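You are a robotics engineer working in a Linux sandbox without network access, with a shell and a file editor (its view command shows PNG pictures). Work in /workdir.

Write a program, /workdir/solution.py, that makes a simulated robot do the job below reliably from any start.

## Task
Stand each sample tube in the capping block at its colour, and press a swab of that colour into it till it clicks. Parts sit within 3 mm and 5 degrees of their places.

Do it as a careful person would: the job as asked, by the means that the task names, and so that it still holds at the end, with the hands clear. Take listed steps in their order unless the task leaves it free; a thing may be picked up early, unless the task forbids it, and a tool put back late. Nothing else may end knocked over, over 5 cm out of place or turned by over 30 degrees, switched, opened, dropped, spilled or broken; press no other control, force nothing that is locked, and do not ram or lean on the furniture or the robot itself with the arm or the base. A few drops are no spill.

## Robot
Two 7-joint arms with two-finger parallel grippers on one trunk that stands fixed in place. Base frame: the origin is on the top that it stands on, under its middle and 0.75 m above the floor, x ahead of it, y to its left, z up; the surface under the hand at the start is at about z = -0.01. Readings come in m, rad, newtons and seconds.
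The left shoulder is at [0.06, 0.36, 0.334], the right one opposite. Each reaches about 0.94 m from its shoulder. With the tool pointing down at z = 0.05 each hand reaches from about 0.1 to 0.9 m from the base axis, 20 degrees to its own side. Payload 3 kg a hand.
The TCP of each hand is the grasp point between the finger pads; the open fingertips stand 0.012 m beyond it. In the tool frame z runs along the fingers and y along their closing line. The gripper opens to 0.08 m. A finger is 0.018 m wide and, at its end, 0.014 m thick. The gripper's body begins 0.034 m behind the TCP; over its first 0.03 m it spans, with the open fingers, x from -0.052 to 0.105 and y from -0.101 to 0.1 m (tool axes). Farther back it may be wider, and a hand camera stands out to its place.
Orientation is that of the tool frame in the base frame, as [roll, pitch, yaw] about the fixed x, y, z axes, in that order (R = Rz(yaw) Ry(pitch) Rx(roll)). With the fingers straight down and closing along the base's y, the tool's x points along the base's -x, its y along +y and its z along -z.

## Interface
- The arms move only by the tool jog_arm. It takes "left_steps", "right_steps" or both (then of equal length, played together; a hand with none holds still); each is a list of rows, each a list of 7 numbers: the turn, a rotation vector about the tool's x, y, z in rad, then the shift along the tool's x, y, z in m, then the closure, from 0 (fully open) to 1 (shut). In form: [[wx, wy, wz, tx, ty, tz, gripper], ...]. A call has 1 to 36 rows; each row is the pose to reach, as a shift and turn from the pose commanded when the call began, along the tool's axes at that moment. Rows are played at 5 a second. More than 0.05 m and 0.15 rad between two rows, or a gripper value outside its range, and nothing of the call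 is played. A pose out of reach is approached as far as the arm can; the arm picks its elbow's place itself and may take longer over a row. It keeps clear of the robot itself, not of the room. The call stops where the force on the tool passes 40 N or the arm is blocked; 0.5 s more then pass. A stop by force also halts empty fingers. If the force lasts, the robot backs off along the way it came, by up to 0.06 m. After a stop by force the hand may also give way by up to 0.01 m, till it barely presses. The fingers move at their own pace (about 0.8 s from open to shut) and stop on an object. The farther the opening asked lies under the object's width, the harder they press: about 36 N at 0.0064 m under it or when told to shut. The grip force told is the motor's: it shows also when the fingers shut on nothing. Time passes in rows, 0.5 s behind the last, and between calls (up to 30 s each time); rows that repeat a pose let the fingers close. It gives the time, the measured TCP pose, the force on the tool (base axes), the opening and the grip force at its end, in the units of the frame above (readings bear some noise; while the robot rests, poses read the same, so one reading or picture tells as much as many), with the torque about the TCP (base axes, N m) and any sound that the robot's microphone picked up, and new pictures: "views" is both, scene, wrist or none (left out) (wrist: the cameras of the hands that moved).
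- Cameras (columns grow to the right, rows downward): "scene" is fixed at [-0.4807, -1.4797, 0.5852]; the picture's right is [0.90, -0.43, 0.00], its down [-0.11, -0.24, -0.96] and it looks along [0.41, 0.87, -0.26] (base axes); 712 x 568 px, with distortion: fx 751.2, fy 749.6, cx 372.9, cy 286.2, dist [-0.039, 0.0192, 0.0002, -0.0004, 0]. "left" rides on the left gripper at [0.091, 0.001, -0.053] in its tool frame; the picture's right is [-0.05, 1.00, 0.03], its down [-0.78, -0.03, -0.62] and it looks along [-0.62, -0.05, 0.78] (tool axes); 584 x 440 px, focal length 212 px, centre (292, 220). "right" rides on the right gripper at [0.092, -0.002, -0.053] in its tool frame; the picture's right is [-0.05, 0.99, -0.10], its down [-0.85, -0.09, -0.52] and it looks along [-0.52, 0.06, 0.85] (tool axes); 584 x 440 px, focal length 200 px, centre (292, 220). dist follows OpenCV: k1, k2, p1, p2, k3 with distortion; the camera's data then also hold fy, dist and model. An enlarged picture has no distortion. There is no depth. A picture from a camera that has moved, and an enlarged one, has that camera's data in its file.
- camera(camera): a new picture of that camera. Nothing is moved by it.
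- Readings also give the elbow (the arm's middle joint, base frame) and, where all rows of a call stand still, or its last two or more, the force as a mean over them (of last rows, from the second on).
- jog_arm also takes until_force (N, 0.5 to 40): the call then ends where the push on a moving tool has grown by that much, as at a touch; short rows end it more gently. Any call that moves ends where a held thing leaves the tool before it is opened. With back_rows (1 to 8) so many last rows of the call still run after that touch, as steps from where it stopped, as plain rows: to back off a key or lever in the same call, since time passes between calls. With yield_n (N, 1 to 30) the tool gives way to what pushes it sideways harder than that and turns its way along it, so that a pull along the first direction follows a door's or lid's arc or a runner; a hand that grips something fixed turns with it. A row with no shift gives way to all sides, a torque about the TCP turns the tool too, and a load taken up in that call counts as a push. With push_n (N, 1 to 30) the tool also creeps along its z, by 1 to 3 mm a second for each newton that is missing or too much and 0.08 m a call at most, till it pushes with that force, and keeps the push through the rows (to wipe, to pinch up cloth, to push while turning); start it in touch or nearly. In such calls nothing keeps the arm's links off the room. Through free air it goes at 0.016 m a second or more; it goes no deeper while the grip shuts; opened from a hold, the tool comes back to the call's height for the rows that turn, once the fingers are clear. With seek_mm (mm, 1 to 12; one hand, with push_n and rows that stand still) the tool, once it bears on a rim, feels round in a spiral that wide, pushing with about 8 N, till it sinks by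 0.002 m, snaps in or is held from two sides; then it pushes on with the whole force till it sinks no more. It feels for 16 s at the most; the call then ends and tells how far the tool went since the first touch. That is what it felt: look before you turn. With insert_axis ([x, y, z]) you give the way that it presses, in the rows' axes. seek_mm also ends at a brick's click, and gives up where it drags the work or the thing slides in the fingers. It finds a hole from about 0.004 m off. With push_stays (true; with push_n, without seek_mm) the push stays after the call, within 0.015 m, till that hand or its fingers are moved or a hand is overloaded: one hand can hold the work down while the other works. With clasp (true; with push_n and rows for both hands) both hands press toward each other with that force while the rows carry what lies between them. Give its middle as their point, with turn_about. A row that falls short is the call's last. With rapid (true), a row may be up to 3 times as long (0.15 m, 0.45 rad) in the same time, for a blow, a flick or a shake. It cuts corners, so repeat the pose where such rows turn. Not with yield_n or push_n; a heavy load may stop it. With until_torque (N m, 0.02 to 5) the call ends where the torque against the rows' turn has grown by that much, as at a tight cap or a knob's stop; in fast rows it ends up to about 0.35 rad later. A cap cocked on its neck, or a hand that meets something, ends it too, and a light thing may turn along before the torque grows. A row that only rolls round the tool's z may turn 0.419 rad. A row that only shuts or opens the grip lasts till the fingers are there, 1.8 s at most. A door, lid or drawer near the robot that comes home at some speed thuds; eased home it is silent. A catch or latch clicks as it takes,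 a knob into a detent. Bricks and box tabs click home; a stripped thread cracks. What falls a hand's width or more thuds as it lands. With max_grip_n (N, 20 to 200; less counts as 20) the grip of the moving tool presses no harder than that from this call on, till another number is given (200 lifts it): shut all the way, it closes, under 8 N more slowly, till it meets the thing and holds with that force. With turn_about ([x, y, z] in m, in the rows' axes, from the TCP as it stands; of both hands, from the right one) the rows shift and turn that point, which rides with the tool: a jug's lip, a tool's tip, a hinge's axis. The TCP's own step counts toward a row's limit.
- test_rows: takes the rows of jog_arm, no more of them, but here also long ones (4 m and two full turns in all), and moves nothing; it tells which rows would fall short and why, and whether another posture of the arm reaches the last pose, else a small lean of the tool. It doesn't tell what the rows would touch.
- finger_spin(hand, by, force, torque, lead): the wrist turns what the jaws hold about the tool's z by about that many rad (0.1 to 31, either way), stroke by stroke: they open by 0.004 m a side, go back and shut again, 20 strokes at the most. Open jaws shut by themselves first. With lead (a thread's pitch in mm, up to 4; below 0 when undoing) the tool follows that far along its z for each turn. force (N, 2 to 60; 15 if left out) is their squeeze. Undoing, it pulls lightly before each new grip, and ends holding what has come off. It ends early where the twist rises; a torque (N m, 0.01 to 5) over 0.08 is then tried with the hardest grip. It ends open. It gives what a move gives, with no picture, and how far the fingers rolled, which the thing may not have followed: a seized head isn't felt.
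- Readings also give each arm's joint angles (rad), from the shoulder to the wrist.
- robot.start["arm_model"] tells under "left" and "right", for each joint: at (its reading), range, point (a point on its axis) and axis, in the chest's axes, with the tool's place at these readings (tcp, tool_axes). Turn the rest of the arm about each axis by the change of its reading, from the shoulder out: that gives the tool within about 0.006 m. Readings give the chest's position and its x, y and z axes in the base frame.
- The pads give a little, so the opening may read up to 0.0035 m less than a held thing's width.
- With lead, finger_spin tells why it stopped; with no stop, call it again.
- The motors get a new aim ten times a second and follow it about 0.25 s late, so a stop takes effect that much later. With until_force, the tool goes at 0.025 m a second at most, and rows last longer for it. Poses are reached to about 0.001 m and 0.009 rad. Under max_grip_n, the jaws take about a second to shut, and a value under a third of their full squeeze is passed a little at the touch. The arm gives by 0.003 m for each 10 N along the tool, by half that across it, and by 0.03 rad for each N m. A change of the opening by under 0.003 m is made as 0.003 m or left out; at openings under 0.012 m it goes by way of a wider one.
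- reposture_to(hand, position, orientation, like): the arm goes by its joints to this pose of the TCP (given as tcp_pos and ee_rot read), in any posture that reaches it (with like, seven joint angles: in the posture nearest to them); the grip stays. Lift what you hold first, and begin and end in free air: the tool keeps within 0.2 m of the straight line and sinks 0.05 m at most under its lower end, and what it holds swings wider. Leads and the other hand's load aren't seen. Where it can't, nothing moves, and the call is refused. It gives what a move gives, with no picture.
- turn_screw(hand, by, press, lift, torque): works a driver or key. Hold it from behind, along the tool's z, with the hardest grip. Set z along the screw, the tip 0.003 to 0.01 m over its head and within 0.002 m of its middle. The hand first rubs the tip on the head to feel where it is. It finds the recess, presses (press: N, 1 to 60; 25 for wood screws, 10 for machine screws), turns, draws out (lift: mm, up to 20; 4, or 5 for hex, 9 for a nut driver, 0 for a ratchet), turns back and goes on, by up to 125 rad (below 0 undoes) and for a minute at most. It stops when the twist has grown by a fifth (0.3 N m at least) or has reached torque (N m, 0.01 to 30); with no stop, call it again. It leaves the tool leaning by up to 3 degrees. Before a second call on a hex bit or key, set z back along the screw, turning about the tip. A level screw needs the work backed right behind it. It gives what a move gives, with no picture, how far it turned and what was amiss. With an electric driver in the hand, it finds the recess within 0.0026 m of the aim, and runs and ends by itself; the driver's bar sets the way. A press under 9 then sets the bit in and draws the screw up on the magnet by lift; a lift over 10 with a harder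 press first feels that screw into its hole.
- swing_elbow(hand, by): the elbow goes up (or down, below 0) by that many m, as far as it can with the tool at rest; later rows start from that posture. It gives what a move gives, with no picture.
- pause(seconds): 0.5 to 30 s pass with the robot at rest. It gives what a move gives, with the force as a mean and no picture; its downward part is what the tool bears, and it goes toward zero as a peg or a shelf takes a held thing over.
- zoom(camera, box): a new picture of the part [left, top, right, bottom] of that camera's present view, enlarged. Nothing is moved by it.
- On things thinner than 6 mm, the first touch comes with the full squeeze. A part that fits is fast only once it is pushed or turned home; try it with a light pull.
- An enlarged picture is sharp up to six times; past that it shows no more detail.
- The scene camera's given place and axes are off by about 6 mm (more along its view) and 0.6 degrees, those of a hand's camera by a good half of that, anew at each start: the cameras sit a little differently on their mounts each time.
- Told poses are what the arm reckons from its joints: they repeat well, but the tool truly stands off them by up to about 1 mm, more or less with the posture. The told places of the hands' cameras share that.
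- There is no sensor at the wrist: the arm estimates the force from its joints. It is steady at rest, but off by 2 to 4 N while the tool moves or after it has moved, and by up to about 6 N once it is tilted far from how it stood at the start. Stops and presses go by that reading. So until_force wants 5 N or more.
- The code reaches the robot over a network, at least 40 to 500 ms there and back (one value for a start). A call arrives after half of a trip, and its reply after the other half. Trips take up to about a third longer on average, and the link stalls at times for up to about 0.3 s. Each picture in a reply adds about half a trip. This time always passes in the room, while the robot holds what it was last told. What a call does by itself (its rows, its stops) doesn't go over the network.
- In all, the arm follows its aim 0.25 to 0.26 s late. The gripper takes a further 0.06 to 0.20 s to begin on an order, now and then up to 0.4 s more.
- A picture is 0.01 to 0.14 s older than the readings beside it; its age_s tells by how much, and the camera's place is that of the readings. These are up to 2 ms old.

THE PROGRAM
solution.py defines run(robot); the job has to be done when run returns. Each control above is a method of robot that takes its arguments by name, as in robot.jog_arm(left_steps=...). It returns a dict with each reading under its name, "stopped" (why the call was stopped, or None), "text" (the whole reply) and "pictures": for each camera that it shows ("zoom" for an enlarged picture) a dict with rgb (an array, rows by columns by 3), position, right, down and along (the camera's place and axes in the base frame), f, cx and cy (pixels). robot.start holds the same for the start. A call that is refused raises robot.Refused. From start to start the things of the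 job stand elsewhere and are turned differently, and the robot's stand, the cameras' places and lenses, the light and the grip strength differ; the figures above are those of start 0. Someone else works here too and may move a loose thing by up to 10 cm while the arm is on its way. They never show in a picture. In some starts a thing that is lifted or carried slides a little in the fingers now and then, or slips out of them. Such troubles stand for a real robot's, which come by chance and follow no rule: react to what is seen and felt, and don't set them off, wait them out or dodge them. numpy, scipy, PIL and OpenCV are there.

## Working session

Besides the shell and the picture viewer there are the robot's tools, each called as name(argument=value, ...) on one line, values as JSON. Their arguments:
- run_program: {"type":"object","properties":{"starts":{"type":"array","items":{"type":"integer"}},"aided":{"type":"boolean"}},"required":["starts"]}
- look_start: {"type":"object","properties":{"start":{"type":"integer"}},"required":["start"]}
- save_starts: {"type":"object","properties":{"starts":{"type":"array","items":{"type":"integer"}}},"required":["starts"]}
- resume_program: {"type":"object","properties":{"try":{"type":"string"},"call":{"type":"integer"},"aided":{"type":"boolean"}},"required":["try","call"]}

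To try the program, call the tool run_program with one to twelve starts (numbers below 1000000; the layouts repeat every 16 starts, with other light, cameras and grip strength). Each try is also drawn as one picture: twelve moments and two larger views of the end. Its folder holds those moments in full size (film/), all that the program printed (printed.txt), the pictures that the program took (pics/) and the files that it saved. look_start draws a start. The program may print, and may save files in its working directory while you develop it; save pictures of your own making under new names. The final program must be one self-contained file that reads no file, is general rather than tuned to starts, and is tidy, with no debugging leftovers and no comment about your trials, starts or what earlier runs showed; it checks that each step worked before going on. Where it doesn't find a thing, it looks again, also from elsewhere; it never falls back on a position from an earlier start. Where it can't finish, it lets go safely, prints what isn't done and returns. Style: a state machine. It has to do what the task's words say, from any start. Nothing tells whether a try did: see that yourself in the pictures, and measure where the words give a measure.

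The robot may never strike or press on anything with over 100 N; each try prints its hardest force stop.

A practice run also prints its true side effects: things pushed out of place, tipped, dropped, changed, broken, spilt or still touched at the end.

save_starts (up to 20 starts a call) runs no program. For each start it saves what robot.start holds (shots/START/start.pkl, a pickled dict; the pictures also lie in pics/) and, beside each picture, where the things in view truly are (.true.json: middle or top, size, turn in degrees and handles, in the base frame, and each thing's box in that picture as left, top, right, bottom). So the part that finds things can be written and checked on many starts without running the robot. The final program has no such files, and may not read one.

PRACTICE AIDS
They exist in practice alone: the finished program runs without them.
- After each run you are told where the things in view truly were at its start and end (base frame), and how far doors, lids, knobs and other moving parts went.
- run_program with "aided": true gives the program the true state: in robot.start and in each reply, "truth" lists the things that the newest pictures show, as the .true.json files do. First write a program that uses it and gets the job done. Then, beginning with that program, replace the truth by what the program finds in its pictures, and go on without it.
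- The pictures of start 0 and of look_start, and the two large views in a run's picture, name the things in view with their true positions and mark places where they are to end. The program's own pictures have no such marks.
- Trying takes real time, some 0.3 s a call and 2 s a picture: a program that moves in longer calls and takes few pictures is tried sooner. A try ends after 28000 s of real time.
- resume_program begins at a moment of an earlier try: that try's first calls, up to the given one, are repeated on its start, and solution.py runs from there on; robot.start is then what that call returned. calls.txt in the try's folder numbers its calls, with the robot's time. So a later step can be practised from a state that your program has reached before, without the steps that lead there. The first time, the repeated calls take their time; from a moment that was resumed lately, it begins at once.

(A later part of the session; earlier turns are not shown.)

View /workdir/pics/r.png

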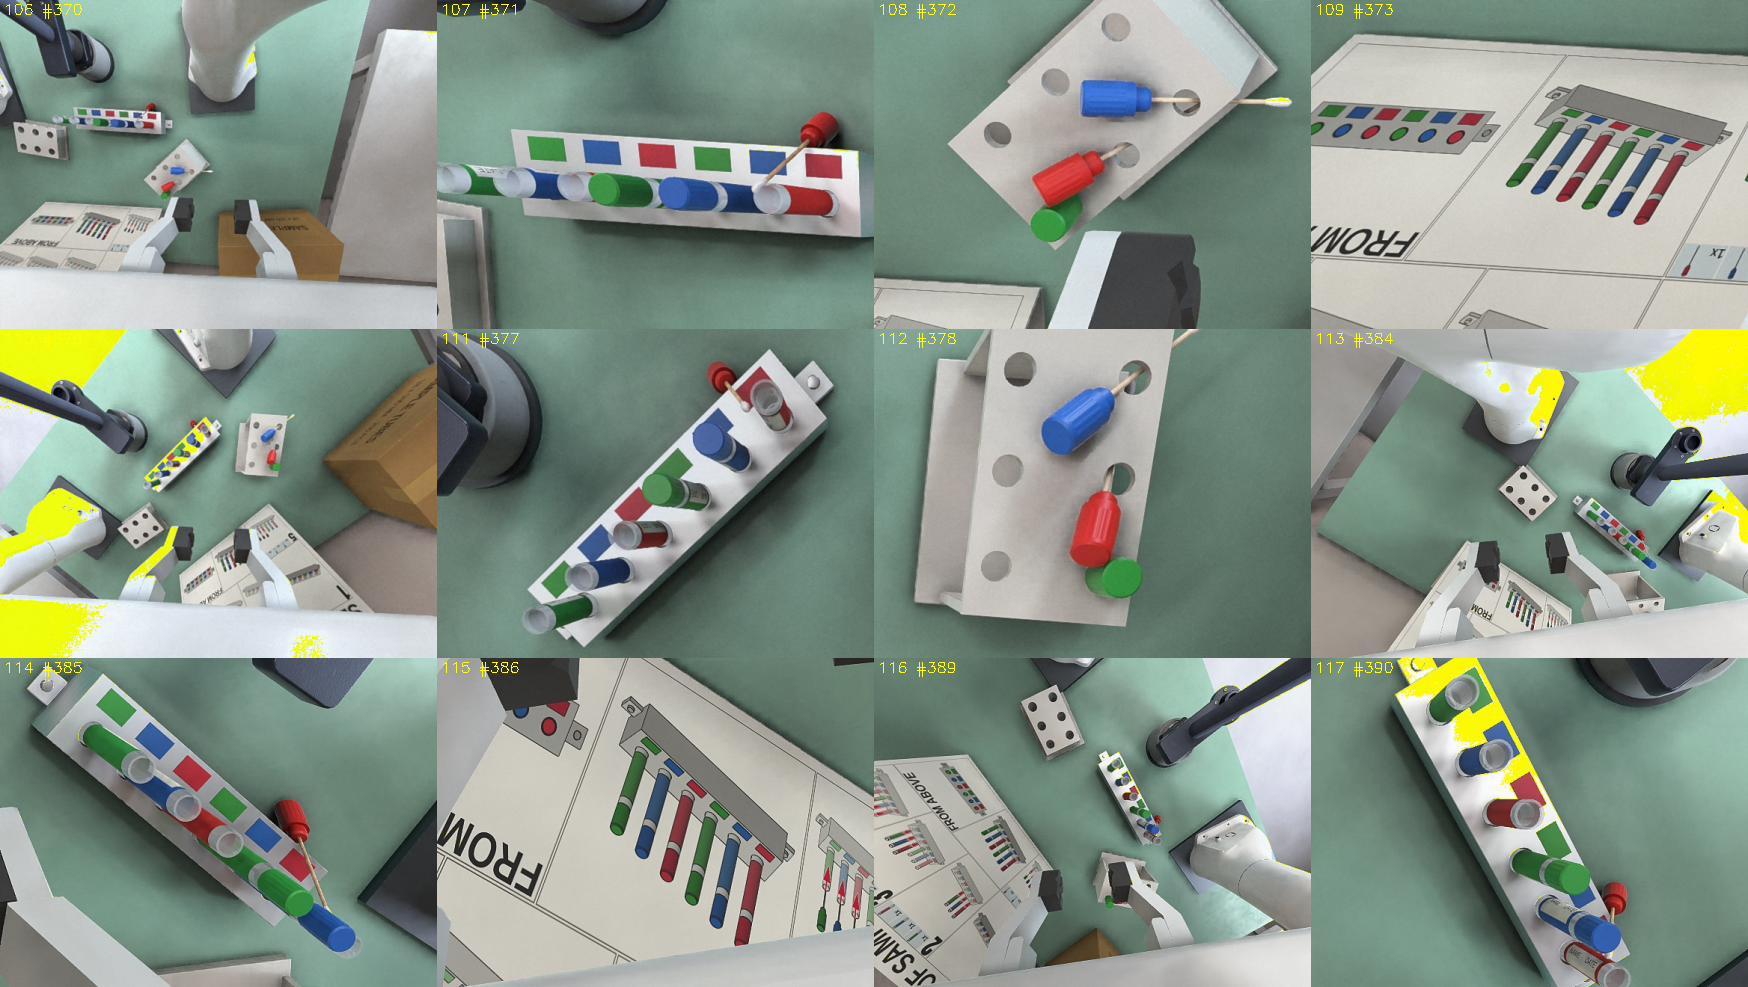

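```bash
cd /workdir && wc -l src/*.py && cat src/10_geometry.py src/20_vision.py
```

```text
  205 src/10_geometry.py
  614 src/20_vision.py
  227 src/30_arm.py
  336 src/40_planner.py
  561 src/50_job.py
 1943 total
"""Stand each sample tube in the capping block at its colour and click a swab into it.

The job is a state machine (see Job). It finds the block, calibrates both hand cameras on
it, surveys the table, and then moves one part at a time: first the tubes, then the swabs.
Every step is checked by sight, force or sound before the next one begins.
Lengths are in metres, angles in radians and forces in newtons.
"""

import contextlib
import enum
import itertools
import re
from collections import Counter
from dataclasses import dataclass, field, replace
from typing import NamedTuple

import cv2
import numpy as np
from scipy import ndimage
from scipy.optimize import least_squares
from scipy.spatial.transform import Rotation

# ----------------------------------------------------------------------------------------
# The things of the job
# ----------------------------------------------------------------------------------------

COLOURS = ("red", "green", "blue")  # a colour is the index of its channel in a picture
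UP = np.array([0.0, 0.0, 1.0])

HOLE_COUNT = 6
HOLE_PITCH = 0.040
BLOCK_HEIGHT = 0.036
PATCH_SIZE = (0.026, 0.016)  # the colour patch beside a hole: along and across the block
PATCH_OFFSET = 0.026

PART_RADIUS = 0.009
LABEL_SPAN = (0.008, 0.0633)  # depths under a tube's mouth
CAP_LENGTH = 0.025           # depths under a swab's top
PLUG_END = 0.033
STICK_END = 0.094
PLUG_RADIUS = 0.0064
PLUG_BEVEL = 0.0015


class Kind(NamedTuple):
    name: str
    length: float
    painted: tuple        # the depths between which it is coloured
    grip_depths: tuple    # of the TCP under its top, the firmest first
    spare_depths: tuple   # where it can also be gripped when it lies
    racked_top: float     # heights over the table
    seated_top: float
    holder_height: float
    engagement: float     # how deep its widest stretch goes into its seat


TUBE = Kind("tube", 0.100, LABEL_SPAN, (0.021, 0.013), (0.05, 0.082), 0.106, 0.106, 0.028, 0.030)
SWAB = Kind("swab", 0.110, (0.0, CAP_LENGTH), (0.012,), (), 0.127, 0.131, 0.102, 0.008)


def unit(vectors):
    return vectors / np.maximum(np.linalg.norm(vectors, axis=-1, keepdims=True), 1e-12)


def wrap(angle):
    return (angle + np.pi) % (2 * np.pi) - np.pi


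def bearing(vector):
    return np.arctan2(vector[1], vector[0])


def level(angle):
    """The level unit vector with this bearing."""
    return np.array([np.cos(angle), np.sin(angle), 0.0])


def at_height(point, z):
    return np.array([point[0], point[1], z])


def flat_distance(a, b):
    return np.linalg.norm((a - b)[..., :2], axis=-1)


def angle_between(a, b):
    return np.arccos(np.clip(a @ b, -1.0, 1.0))


def ramp(value, zero, one):
    return np.clip((value - zero) / (one - zero), 0.0, 1.0)


def portions(whole, count):
    """So many evenly growing portions, of which the last is the whole."""
    return [whole * (index + 1) / count for index in range(count)]


def softened(residuals):
    """Residuals for a least-squares fit in which the large ones count for little."""
    return np.sign(residuals) * np.sqrt(np.log1p(np.square(residuals)))


@dataclass(eq=False)
class Part:
    """A tube or a swab: the middle of its upper end, and its axis from the foot to there."""

    kind: Kind
    colour: int
    top: np.ndarray
    axis: np.ndarray = field(default_factory=UP.copy)

    def at(self, depth):
        return self.top - depth * self.axis

    @property
    def foot(self):
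        return self.at(self.kind.length)

    @property
    def tilt(self):
        return angle_between(self.axis, UP)

    @property
    def fallen(self):
        return self.tilt > 0.35

    @property
    def upright(self):
        return self.tilt < 0.05

    def __str__(self):
        return f"{COLOURS[self.colour]} {self.kind.name}"


class Block(NamedTuple):
    """The capping block: the middle of its row of holes, and the bearing of that row."""

    centre: np.ndarray
    yaw: float
    colours: tuple

    @property
    def along(self):
        return level(self.yaw)

    @property
    def across(self):
        """From the patches to the holes."""
        return level(self.yaw + np.pi / 2)

    @property
    def table(self):
        return self.centre[2] - BLOCK_HEIGHT

    def hole(self, slot):
        return self.centre + (slot - (HOLE_COUNT - 1) / 2) * HOLE_PITCH * self.along

    def patch(self, slot):
        return self.hole(slot) - PATCH_OFFSET * self.across

    def slot_at(self, place):
        return next((slot for slot in range(HOLE_COUNT) if flat_distance(place, self.hole(slot)) < 0.015), None)

    def nudged(self, change):
        return Block(self.centre + change[:3], self.yaw + change[3], self.colours)


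class Pose(NamedTuple):
    """A place of the TCP; the columns of axes are the tool's x, y and z."""

    position: np.ndarray
    axes: np.ndarray

    @classmethod
    def downward(cls, position, heading, lean=0.0):
        """The camera looks toward the heading, and a positive lean swings the tips that way."""
        turn = Rotation.from_euler("ZY", [heading, -lean]).as_matrix()
        return cls(np.array(position, float), turn * [-1.0, 1.0, -1.0])

    @property
    def heading(self):
        return wrap(bearing(self.axes[:, 1]) - np.pi / 2)

    @property
    def lean(self):
        return np.arctan2(self.axes[:, 2] @ level(self.heading), -self.axes[2, 2])

    def shifted(self, shift):
        return Pose(self.position + shift, self.axes)

    def turned(self, turn, pivot):
        matrix = Rotation.from_rotvec(turn).as_matrix()
        return Pose(pivot + matrix @ (self.position - pivot), matrix @ self.axes)

    def at_height(self, z):
        return Pose(at_height(self.position, z), self.axes)

    def to_base(self, part):
        return replace(part, top=self.position + self.axes @ part.top, axis=self.axes @ part.axis)

    def to_tool(self, part):
        return replace(part, top=(part.top - self.position) @ self.axes, axis=part.axis @ self.axes)


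# ----------------------------------------------------------------------------------------
# Cameras and pictures
# ----------------------------------------------------------------------------------------

def purity(rgb):
    """How purely red, green and blue each pixel is, whatever its brightness."""
    r, g, b = np.moveaxis(rgb, -1, 0)
    excess = np.stack([r - np.maximum(g, b) - abs(g - b) / 2,
                       g - np.maximum(r, b) - abs(r - b) / 2,
                       b - np.maximum(r, g)], axis=-1)
    return np.maximum(excess, 0) / (np.maximum(rgb, 0) + 10)


def tint_of(rgb, blur):
    """Each pixel's colour without its brightness."""
    levels = np.log(cv2.GaussianBlur(rgb, (0, 0), blur) + 8)
    return levels - levels.mean(axis=2, keepdims=True)


def sample(image, pixels, outside=0.0):
    """The image's values at a 2-D array of pixel positions."""
    pixels = pixels.astype(np.float32)
    return cv2.remap(image, pixels[..., 0], pixels[..., 1], cv2.INTER_LINEAR,
                     borderMode=cv2.BORDER_CONSTANT, borderValue=(outside,) * 3)


class View:
    """A picture with its geometry, corrected by what is known of its camera's mounting and colour cast."""

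    def __init__(self, picture, camera):
        self.camera = camera
        self.station = tuple(camera.mount().position)  # the same for all views taken from one place
        self.rgb = (picture["rgb"] * camera.gains).astype(np.float32)
        self.size = np.array(self.rgb.shape[1::-1])
        self.focal = picture["f"]
        self.middle = np.array([picture["cx"], picture["cy"]])
        self.told_eye = np.array(picture["position"], float)
        self.told_axes = np.array([picture["right"], picture["down"], picture["along"]], float)
        pure = purity(cv2.GaussianBlur(self.rgb, (0, 0), 0.7))
        self.paint = ramp(pure, np.float32([0.22, 0.16, 0.13]), np.float32([0.42, 0.30, 0.28]))

    @property
    def eye(self):
        return self.told_eye + self.camera.shift @ self.told_axes

    def project(self, points):
        local = (points - self.eye) @ (self.camera.turn @ self.told_axes).T
        return self.middle + self.focal * local[..., :2] / np.maximum(local[..., 2:], 1e-3)

    def on_level(self, pixels, z):
        """Where the rays of these pixels meet the height z."""
        local = np.c_[(pixels - self.middle) / self.focal, np.ones(len(pixels))]
        rays = local @ (self.camera.turn @ self.told_axes)
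        return self.eye + rays * (z - self.eye[2]) / np.minimum(rays[:, 2:], -1e-3)

    def shows(self, pixels):
        return np.all((pixels >= 0) & (pixels <= self.size - 1), axis=-1)

    def scale(self, point):
        """Pixels to the metre at this point."""
        return self.focal / max((point - self.eye) @ self.told_axes[2], 1e-3)

    def paint_at(self, points, outside=0.0):
        return sample(self.paint, self.project(points), outside)


class Camera:
    """The scene camera, or the camera of a hand whose pose is given by mount()."""

    MAX_ZOOM = 5.0

    def __init__(self, robot, name, mount=lambda: Pose(np.zeros(3), np.eye(3))):
        self.robot = robot
        self.name = name
        self.mount = mount
        self.gains = np.ones(3)
        self.correct(np.zeros(6))
        self.first_pose = mount()
        self.first_view = View(robot.start["pictures"][name], self)

    def correct(self, error):
        self.turn = Rotation.from_rotvec(error[:3]).as_matrix()
        self.shift = np.array(error[3:])

    def take(self, low=-np.inf, high=np.inf):
        """A picture of the box between two pixels; by default of the whole field."""
        size = self.first_view.size
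        low, high = np.clip(low, 0, size), np.clip(high, 0, size)
        half = size / 2 * max(np.max((high - low) / size), 1 / self.MAX_ZOOM)
        middle = np.clip((low + high) / 2, half, size - half)
        box = [int(round(edge)) for edge in (*(middle - half), *(middle + half))]
        return View(self.robot.zoom(camera=self.name, box=box)["pictures"]["zoom"], self)

    def look_at(self, points, margin):
        """A picture that is just large enough for these points and a margin round them."""
        around = np.array(points)[:, None] + margin * np.r_[np.eye(3), -np.eye(3)]
        pose = self.mount()
        local = (around.reshape(-1, 3) - pose.position) @ pose.axes
        pixels = self.first_view.project(self.first_pose.position + local @ self.first_pose.axes.T)
        return self.take(pixels.min(axis=0), pixels.max(axis=0))


# ----------------------------------------------------------------------------------------
# Fitting the outlines of coloured shapes
# ----------------------------------------------------------------------------------------

def border(points, tangent, outward, colour):
    """Rows of an outline: a point, the outline's direction there, the way out, the colour."""
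    zeros = np.zeros_like(points)
    return np.c_[points, zeros + tangent, zeros + outward, zeros[:, 0] + colour]


def block_outline(block):
    steps = np.linspace(-0.35, 0.35, 4)[:, None]
    long_side, short_side = PATCH_SIZE[0] * block.along, PATCH_SIZE[1] * block.across
    return np.vstack([
        border(block.patch(slot) + sign * out / 2 + steps * side, unit(side), sign * unit(out), colour)
        for slot, colour in enumerate(block.colours)
        for out, side in ((long_side, short_side), (short_side, long_side))
        for sign in (1, -1)])


def part_outline(part, eye, bare_plug, gripped=False):
    """The outline of a tube's label, or of a swab's cap with or without its plug, as seen from the eye."""
    offset = eye - part.top
    aside = offset - part.axis * (offset @ part.axis)
    front = unit(aside)
    side = np.cross(part.axis, front)

    def arc(depth, radius, outward, gap=0.0):
        angles = np.linspace(-1.1, 1.1, 15)
        angles = angles[abs(angles) >= gap, None]
        spokes = np.cos(angles) * front + np.sin(angles) * side
        tangents = np.cos(angles) * side - np.sin(angles) * front
        return border(part.at(depth) + radius * spokes, tangents, outward * part.axis, part.colour)

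    def flanks(depths, radius=PART_RADIUS):
        graze = min(radius / np.linalg.norm(aside), 1.0)
        normals = [graze * front + sign * np.sqrt(1 - graze ** 2) * side for sign in (1, -1)]
        return [border(part.at(depths[:, None]) + radius * normal, part.axis, normal, part.colour)
                for normal in normals]

    if part.kind is TUBE:
        # Only the label's two ends are coloured all round; between them it has a white field.
        upper, lower = LABEL_SPAN
        band = np.linspace(0.001, 0.003, 3)
        return np.vstack([arc(upper, PART_RADIUS, 1), arc(lower, PART_RADIUS, -1),
                          *flanks(np.r_[upper + band, lower - band])])
    lower_end = [arc(CAP_LENGTH, PART_RADIUS, -1)]
    if bare_plug:
        face = PLUG_RADIUS - PLUG_BEVEL
        lowest = max([(PLUG_END - PLUG_BEVEL, PLUG_RADIUS), (PLUG_END, face), (PLUG_END, -face)],
                     key=lambda rim: np.dot(rim, (np.linalg.norm(aside), offset @ part.axis + PLUG_END)))
        lower_end = [arc(CAP_LENGTH, PART_RADIUS, -1, gap=0.9), arc(*lowest, -1)]
    if gripped:
        # So near the camera the cap's top may glare, and its sides mirror the pads.
        return np.vstack([*lower_end, *flanks(CAP_LENGTH - np.array([0.0005, 0.0015]))])
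    bevel = 0.0005
    crown = arc(bevel, np.copysign(PART_RADIUS - bevel, -(offset @ part.axis)), 1)
    return np.vstack([crown, *lower_end, *flanks(np.linspace(0.003, CAP_LENGTH - 0.002, 10))])


def trace(view, outline, reach):
    """Seeks the colour's edge within reach (pixels) of each outline point.

    Gives the edges' pixels, the normals along which they were sought, and which were found.
    """
    points = outline[:, :3]
    pixels = view.project(points)
    normals = unit(view.project(points + 1e-4 * outline[:, 3:6]) - pixels)[:, ::-1] * [1, -1]
    outward = view.project(points + 1e-4 * outline[:, 6:9]) - pixels
    normals *= np.sign(np.sum(outward * normals, axis=1, keepdims=True))

    offsets = np.arange(-reach - 4, reach + 4.01, 0.5)
    spots = pixels[:, None] + offsets[:, None] * normals[:, None]
    profiles = sample(view.rgb, spots)
    rows = np.arange(len(points))
    slope = np.linalg.norm(ndimage.gaussian_filter1d(profiles, 1.5, axis=1, order=1), axis=2)
    pure = purity(ndimage.gaussian_filter1d(profiles, 1.5, axis=1))[rows, :, outline[:, 9].astype(int)]
    drop = np.roll(pure, 5, axis=1) - np.roll(pure, -5, axis=1)
    peaks = (slope >= np.roll(slope, 1, axis=1)) & (slope > np.roll(slope, -1, axis=1))
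    strength = slope * np.minimum(drop, 0.3) * (peaks & (drop > 0.1) & (abs(offsets) <= reach))

    best = strength.argmax(axis=1)
    found = (strength[rows, best] > 0) & view.shows(spots).all(axis=1)
    before, peak, after = (slope[rows, best + step] for step in (-1, 0, 1))
< truncated lines 399-547 >
...turn view.paint_at(tops - depth * UP + radius * spoke, outside)

    def end(depth, inward):
        return np.mean([paint(depth + inward, angle) - paint(depth - inward, angle, outside=1.0)
                        for angle in (-0.9, 0.0, 0.9)], axis=0)

    def flanks(depth):
        return np.min([paint(depth, angle, 0.007) - paint(depth, angle, 0.012, 1.0) / 2
                       for angle in (-1.3, 1.3)], axis=0)

    if kind is TUBE:
        upper, lower = LABEL_SPAN
        body = np.max([paint((upper + lower) / 2, angle) for angle in (-1.1, 0.0, 1.1)], axis=0)
        return (2 * end(upper, 0.002) + end(lower, -0.002) + body / 2 + flanks(upper + 0.003) / 2) / 4
    crown = np.mean([paint(0.0, angle, 0.006) - paint(0.0, angle, 0.012, 1.0)
                     for angle in (2.2, np.pi, -2.2)], axis=0)
    return (crown + end(CAP_LENGTH, -0.003) + flanks(0.012)) / 3 * paint(0.0, 0.0, 0.0)


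def clearest(views, part):
    """The three views that show the part best."""
    showing = [view for view in views if view.shows(view.project(part.top))]
    return sorted(showing, key=lambda view: -part_contrast(view, part, 0.002))[:3]


def confirm(views, guess, height=0.0005, tip=0.001):
    """Fits a guessed part in the views that show it; gives it with its support, 0 to 1."""
    showing = clearest(views, guess)
    if len(showing) < 2:
        return guess, 0.0
    part, _ = fit_part(showing, guess, (0.003, 0.003, height), tip)
    shares = sorted(fit_part([view], part, (0.001, 0.001, 0.0002), 0.002, reach=0.002)[1][0] for view in showing)
    return part, np.mean(shares[-2:])


def find_upright(views, kind, z):
    """The parts of this kind that stand upright with their tops at the height z."""
    step = 0.0015
    grid = level_grid(*WORK_AREA, step, z)
    scores = {}
    for view in views:
        coarse = view.paint_at(grid[::4, ::4] - 0.012 * UP).max(axis=2) > 0.5
        for window in ndimage.find_objects(ndimage.label(ndimage.binary_dilation(coarse, iterations=4))[0]):
            window = tuple(slice(4 * span.start, 4 * span.stop) for span in window)
            score = cv2.dilate(upright_score(view, kind, grid[window]), np.ones((3, 3), np.uint8))
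            best = scores.setdefault(view.station, np.zeros(grid.shape, np.float32))
            best[window] = np.maximum(best[window], score)
    if len(scores) < 2:
        return []
    votes = cv2.blur(np.sum(np.square(list(scores.values())), axis=0), (3, 3))
    strongest = votes.max(axis=2)
    peaks = np.argwhere((strongest == ndimage.maximum_filter(strongest, 15)) & (strongest > 0.5))
    parts = []
    for i, j in sorted(peaks, key=lambda peak: -strongest[tuple(peak)])[:3 * HOLE_COUNT]:
        guess = Part(kind, int(votes[i, j].argmax()), grid[i, j])
        if all(flat_distance(guess.top, other.top) > 2 * PART_RADIUS for other in parts):
            part, support = confirm(views, guess)
            log("cand", guess, guess.top, round(float(strongest[i, j]), 2), part.top, round(support, 2))  #DEV
            if support > (LEAST_SUPPORT if kind is TUBE else CLEAR_SUPPORT):
                parts.append(part)
    return parts


def unexplained(view, colour, block, known):
    """The blobs of this colour, filled in, that belong neither to the block nor to a known part."""
    mask = (view.paint[..., colour] > 0.4).astype(np.uint8)
    shapes = [(block.patch(slot) - 0.006 * block.along, block.patch(slot) + 0.006 * block.along)
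              for slot in range(HOLE_COUNT) if block.colours[slot] == colour]
    shapes += [tuple(map(part.at, part.kind.painted)) for part in known if part.colour == colour]
    for ends in shapes:
        pixels = view.project(np.array(ends))
        if view.shows(pixels).any():
            cv2.line(mask, *pixels.round().astype(int).tolist(), 0, int(0.025 * view.scale(ends[0])) + 1)
    for contour in cv2.findContours(mask, cv2.RETR_EXTERNAL, cv2.CHAIN_APPROX_SIMPLE)[0]:
        cv2.fillConvexPoly(mask, cv2.convexHull(contour), 1)
    return cv2.GaussianBlur(mask.astype(np.float32), (0, 0), view.focal / 250)


def summed_over_stations(views, values):
    best = {}
    for view, value in zip(views, values):
        best[view.station] = np.maximum(best.get(view.station, 0.0), value)
    return np.sum(np.square(list(best.values())), axis=0)


def cylinder_score(view, mask, middles, axes, length):
    """How well a coloured cylinder with each of these middles and axes fills a blob of the mask."""
    sights = unit(view.eye - middles)
    sides = unit(np.cross(axes, sights))
    lengthwise = np.cross(sights, sides)
    bulge = PART_RADIUS * abs(np.sum(axes * sights, axis=1, keepdims=True))

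    def rim(gap):
        flanks = [middles + along * length * axes + sign * (PART_RADIUS + gap) * sides
                  for along in (-0.4, 0.0, 0.4) for sign in (1, -1)]
        ends = [middles + sign * (length / 2 * axes + (bulge + gap) * lengthwise) for sign in (1, -1)]
        return sample(mask, view.project(np.array(flanks + 2 * ends))).mean(axis=0)

    return rim(-0.003) - rim(0.003)


def tail_contrast(view, part):
    """How much the part's uncoloured end stands out from what lies beside it."""
    depths = np.linspace(part.kind.painted[1] + 0.016, part.kind.length - 0.004, 12)[:, None]
    side = unit(np.cross(part.axis, view.eye - part.top))
    offsets = np.linspace(-0.014, 0.014, 29)[:, None, None]
    levels = np.log(sample(view.rgb, view.project(part.at(depths) + offsets * side)) + 8)
    contrast = np.min([np.linalg.norm(levels[6:-6] - levels[edge], axis=2) for edge in (0, -1)], axis=0)
    return np.median(contrast.max(axis=0))


def right_way_round(views, part, table):
    """The part, or the one that has the same coloured stretch but points the other way."""
    ways = [part, replace(part, top=part.at(sum(part.kind.painted)), axis=-part.axis)]
    # It leans head down only where that end lies on the table.
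    aloft = min(way.top[2] for way in ways) > table + 0.03
    if abs(part.axis[2]) > (0.25 if aloft else 0.85):
        return max(ways, key=lambda way: way.axis[2])
    showing = clearest(views, part)
    return max(ways, key=lambda way: sum(tail_contrast(view, way) for view in showing))


def fill_blobs(views, masks, middle, length, freedom):
    """The middle and axis of the cylinder near this middle that best fills the masks' blobs.

    The axis has only those components (x, y, z) for which freedom is 1.
    """
    random, axis = np.random.default_rng(0), np.zeros(3)
    for spread in (1.0, 0.6, 0.3, 0.15, 0.08):
        middles = middle + random.normal(0, 0.01 * spread, (4000, 3))
        axes = unit((axis + random.normal(0, 0.7 * spread, (4000, 3))) * freedom)
        best = summed_over_stations(views, [cylinder_score(view, mask, middles, axes, length)
                                            for view, mask in zip(views, masks)]).argmax()
        middle, axis = middles[best], axes[best]
    return middle, axis


def find_stray(views, kind, colour, block, known):
    """A part of this kind and colour that stands, lies or leans anywhere, and its support."""
    masks = [unexplained(view, colour, block, known) for view in views]
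    grids = np.array([level_grid(*WORK_AREA, 0.005, block.table + z) for z in np.arange(PART_RADIUS, 0.14, 0.007)])
    votes = ndimage.uniform_filter(np.array([
        summed_over_stations(views, [sample(mask, view.project(grid)) for view, mask in zip(views, masks)])
        for grid in grids]), 3)
    found = [(None, 0.0)]
    for _ in range(4):
        peak = grids[np.unravel_index(votes.argmax(), votes.shape)]
        log("  peak", peak, round(float(votes.max()), 2))  #DEV
        votes[np.linalg.norm(grids - peak, axis=-1) < 0.035] = 0
        # Standing and lying are likelier than leaning, and likeliest is standing in a holder.
        for freedom, weight in (((0, 0, 1), 1.0), ((1, 1, 0), 1.0), ((1, 1, 1), 0.9)):
            middle, axis = fill_blobs(views, masks, peak, kind.painted[1] - kind.painted[0], freedom)
            part = Part(kind, colour, middle + np.mean(kind.painted) * axis, axis)
            for _ in range(3):
                part = right_way_round(views, part, block.table)
                part, support = confirm(views, part, 0.003, (0.1, 0.1, 0.005 + 0.1 * freedom[2]))
                if support < 0.15:
                    break
            log("  stray", freedom, part, part.top, part.axis, round(support, 2))  #DEV
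            if min(part.top[2], part.foot[2] + 0.015) > block.table:
                found.append((part, weight * support))
            racked = at_height(part.at(np.mean(kind.painted)), block.table + kind.racked_top)
            if not part.fallen and abs(part.top[2] - racked[2]) < 0.007:
                part, support = confirm(views, Part(kind, colour, racked))
                log("  racked", part.top, round(support, 2))  #DEV
                found.append((part, 1.1 * support))
        if max(support for _, support in found) > CLEAR_SUPPORT:
            break
    return max(found, key=lambda fit: fit[1])


def relocate(view, part):
    """A part that rests within a few millimetres of where it was, or None."""
    offsets = itertools.product(np.linspace(-0.006, 0.006, 7), repeat=2)
    guess = max((replace(part, top=part.top + (x, y, 0)) for x, y in offsets),
                key=lambda shifted: part_contrast(view, shifted, 0.0015))
    tip = 0.03 if not part.upright else 0.01 if part.kind is TUBE else 0.002
    fits = [fit_part([view], start, (0.003, 0.003, 0.0003), tip) for start in (part, guess)]
    seen, (share,) = max(fits, key=lambda fit: fit[1])
    log("  upright", round(share, 2))  #DEV
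    return seen if share > LEAST_SUPPORT else None


def locate_block(view, block):
    """The block as this one view shows it, which takes out the arm's own small errors."""
    change, _ = fit_outline([view], lambda change, _: block_outline(block.nudged(change)),
                            (0.001, 0.001, 0.0001, 0.0005), 0.003)
    return block.nudged(change)


def stick_end(view, swab, depth):
    """The pixel at which a swab's stick, followed from this depth on, meets its cotton; None if unclear."""
    root, start, expected = view.project(swab.at(np.array([[CAP_LENGTH / 2], [depth], [STICK_END]])))
    line = start + np.linspace(0, 3, 330)[:, None] * (expected - start)
    pixels = line + np.linspace(-0.04, 0.04, 17)[:, None, None] * (line - root)[:, ::-1] * [1, -1]
    tints = sample(tint_of(view.rgb, 0.8), pixels)
    wood = np.median(tints[6:11, :28], axis=(0, 1))
    likeness = 1 - 2 * ramp(np.linalg.norm(tints - wood, axis=2) - 0.12 * np.linalg.norm(wood), 0.03, 0.08)
    runs = ndimage.uniform_filter1d(np.cumsum(likeness, axis=1), 3, axis=0)
    # The stick ends at the first marked drop; other sticks may lie in line beyond it.
    runs[np.logical_or.accumulate(runs < np.maximum.accumulate(runs, axis=1) - 6, axis=1)] = 0
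    slant, end = np.unravel_index(runs.argmax(), runs.shape)
    log("  stick", round(runs[slant, end] / (end + 1), 2), slant, end)  #DEV
    inside = 0 < slant < len(pixels) - 1 and end + 8 < len(line) and view.shows(pixels[slant, end + 8])
    return pixels[slant, end] if inside and runs[slant, end] > max(0.5 * end, 30) else None


def regripped(held, change):
    """The held part (tool frame) slid along itself, shifted in x and y, and turned about x and y."""
    turn = Rotation.from_rotvec([change[3], change[4], 0]).as_matrix()
    return replace(held, top=turn @ held.at(change[0]) + (change[1], change[2], 0), axis=turn @ held.axis)


def locate_held(view, pose, held, touching=False):
    """How a part sits between the pads (tool frame), given how it sat before; None if unseen.

    The plug of a swab that is touching something may be bare or hidden.
    """
    def fit(bare_plug, slides=(0,), shifts=(0,), turns=(0,)):
        def outline(part):
            return part_outline(pose.to_base(part), view.eye, bare_plug, gripped=True)

        guess = max((regripped(held, change) for change in itertools.product(slides, shifts, [0], [0], turns)),
                    key=lambda part: outline_contrast(view, outline(part), 0.0015))
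        spread = (0.002, 0.0005, 0.0005, 0.004, 0.01) if held.kind is TUBE else (0.002, 0.0002, 0.0005, 0.002, 0.002)
        change, (share,) = fit_outline([view], lambda change, _: outline(regripped(guess, change)), spread, 0.002)
        log("  fit", bare_plug, round(share, 2), (regripped(guess, change).top - held.top) * 1e3)  #DEV
        return regripped(guess, change), share

    slides = np.arange(-0.016, 0.03, 0.001)
    plugs = (False, True) if touching and held.kind is SWAB else (True,)
    seen, share = max((fit(bare, tried) for bare in plugs for tried in ([0], slides)),
                      key=lambda found: found[1] - 0.2 * ramp(np.linalg.norm(found[0].top - held.top), 0.002, 0.005))
    log("  held share", round(share, 2))  #DEV
    if share < 0.5:
        seen, share = fit(True, slides, [-0.004, 0, 0.004], np.arange(-0.4, 0.41, 0.08))
        log("  held share", round(share, 2))  #DEV
    return seen if share >= 0.5 else None


def aim_of_swab(view, pose, held):
    """The held swab (tool frame) turned so that its stick ends where the view shows it.

    Gives the swab as it is where its cap hides the stick, and None where the stick is unclear.
    """
    def pixels(change, depths=(PLUG_END, STICK_END)):
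        return view.project(pose.to_base(regripped(held, (change[0], 0, 0, 0, change[1]))).at(np.c_[list(depths)]))

    swab = pose.to_base(held)
    offset = view.eye - swab.top
    height, distance = offset @ swab.axis, np.linalg.norm(np.cross(swab.axis, offset))
    hidden = (PLUG_END + height) * distance / max(distance - PLUG_RADIUS, 1e-3) - height
    if hidden > STICK_END - 0.03:
        return held
    end = stick_end(view, swab, max(hidden, PLUG_END) + 0.003)
    if end is None:
        return None
    plug, near, far = pixels((0, 0), (PLUG_END, STICK_END, STICK_END + 0.005))

    def misfit(change):
        return np.r_[((pixels(change) - [plug, end]) / [[1], [np.linalg.norm(far - near)]]).ravel(),
                     softened(change[1] / 0.05)]

    slide, turn = least_squares(misfit, np.zeros(2), x_scale=(0.001, 0.01)).x
    return regripped(held, (slide, 0, 0, 0, turn)) if abs(turn) < 0.6 else None


def bare_table(view, block):
    """Which pixels have the colour that the table has round the block."""
    tint = tint_of(view.rgb, 1.2)
    around = level_grid(block.centre - 0.15, block.centre + 0.15, 0.01, block.table)
    pixels = view.project(around)
    samples = sample(tint, pixels)[view.shows(pixels)]
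    if len(samples) < 50:
        return np.zeros(tint.shape[:2], np.float32)
    strength = np.linalg.norm(samples, axis=1)
    reference = np.median(samples[strength >= np.percentile(strength, 40)], axis=0)
    return (np.linalg.norm(tint - reference, axis=2) < 0.55 * np.linalg.norm(reference)).astype(np.float32)
```

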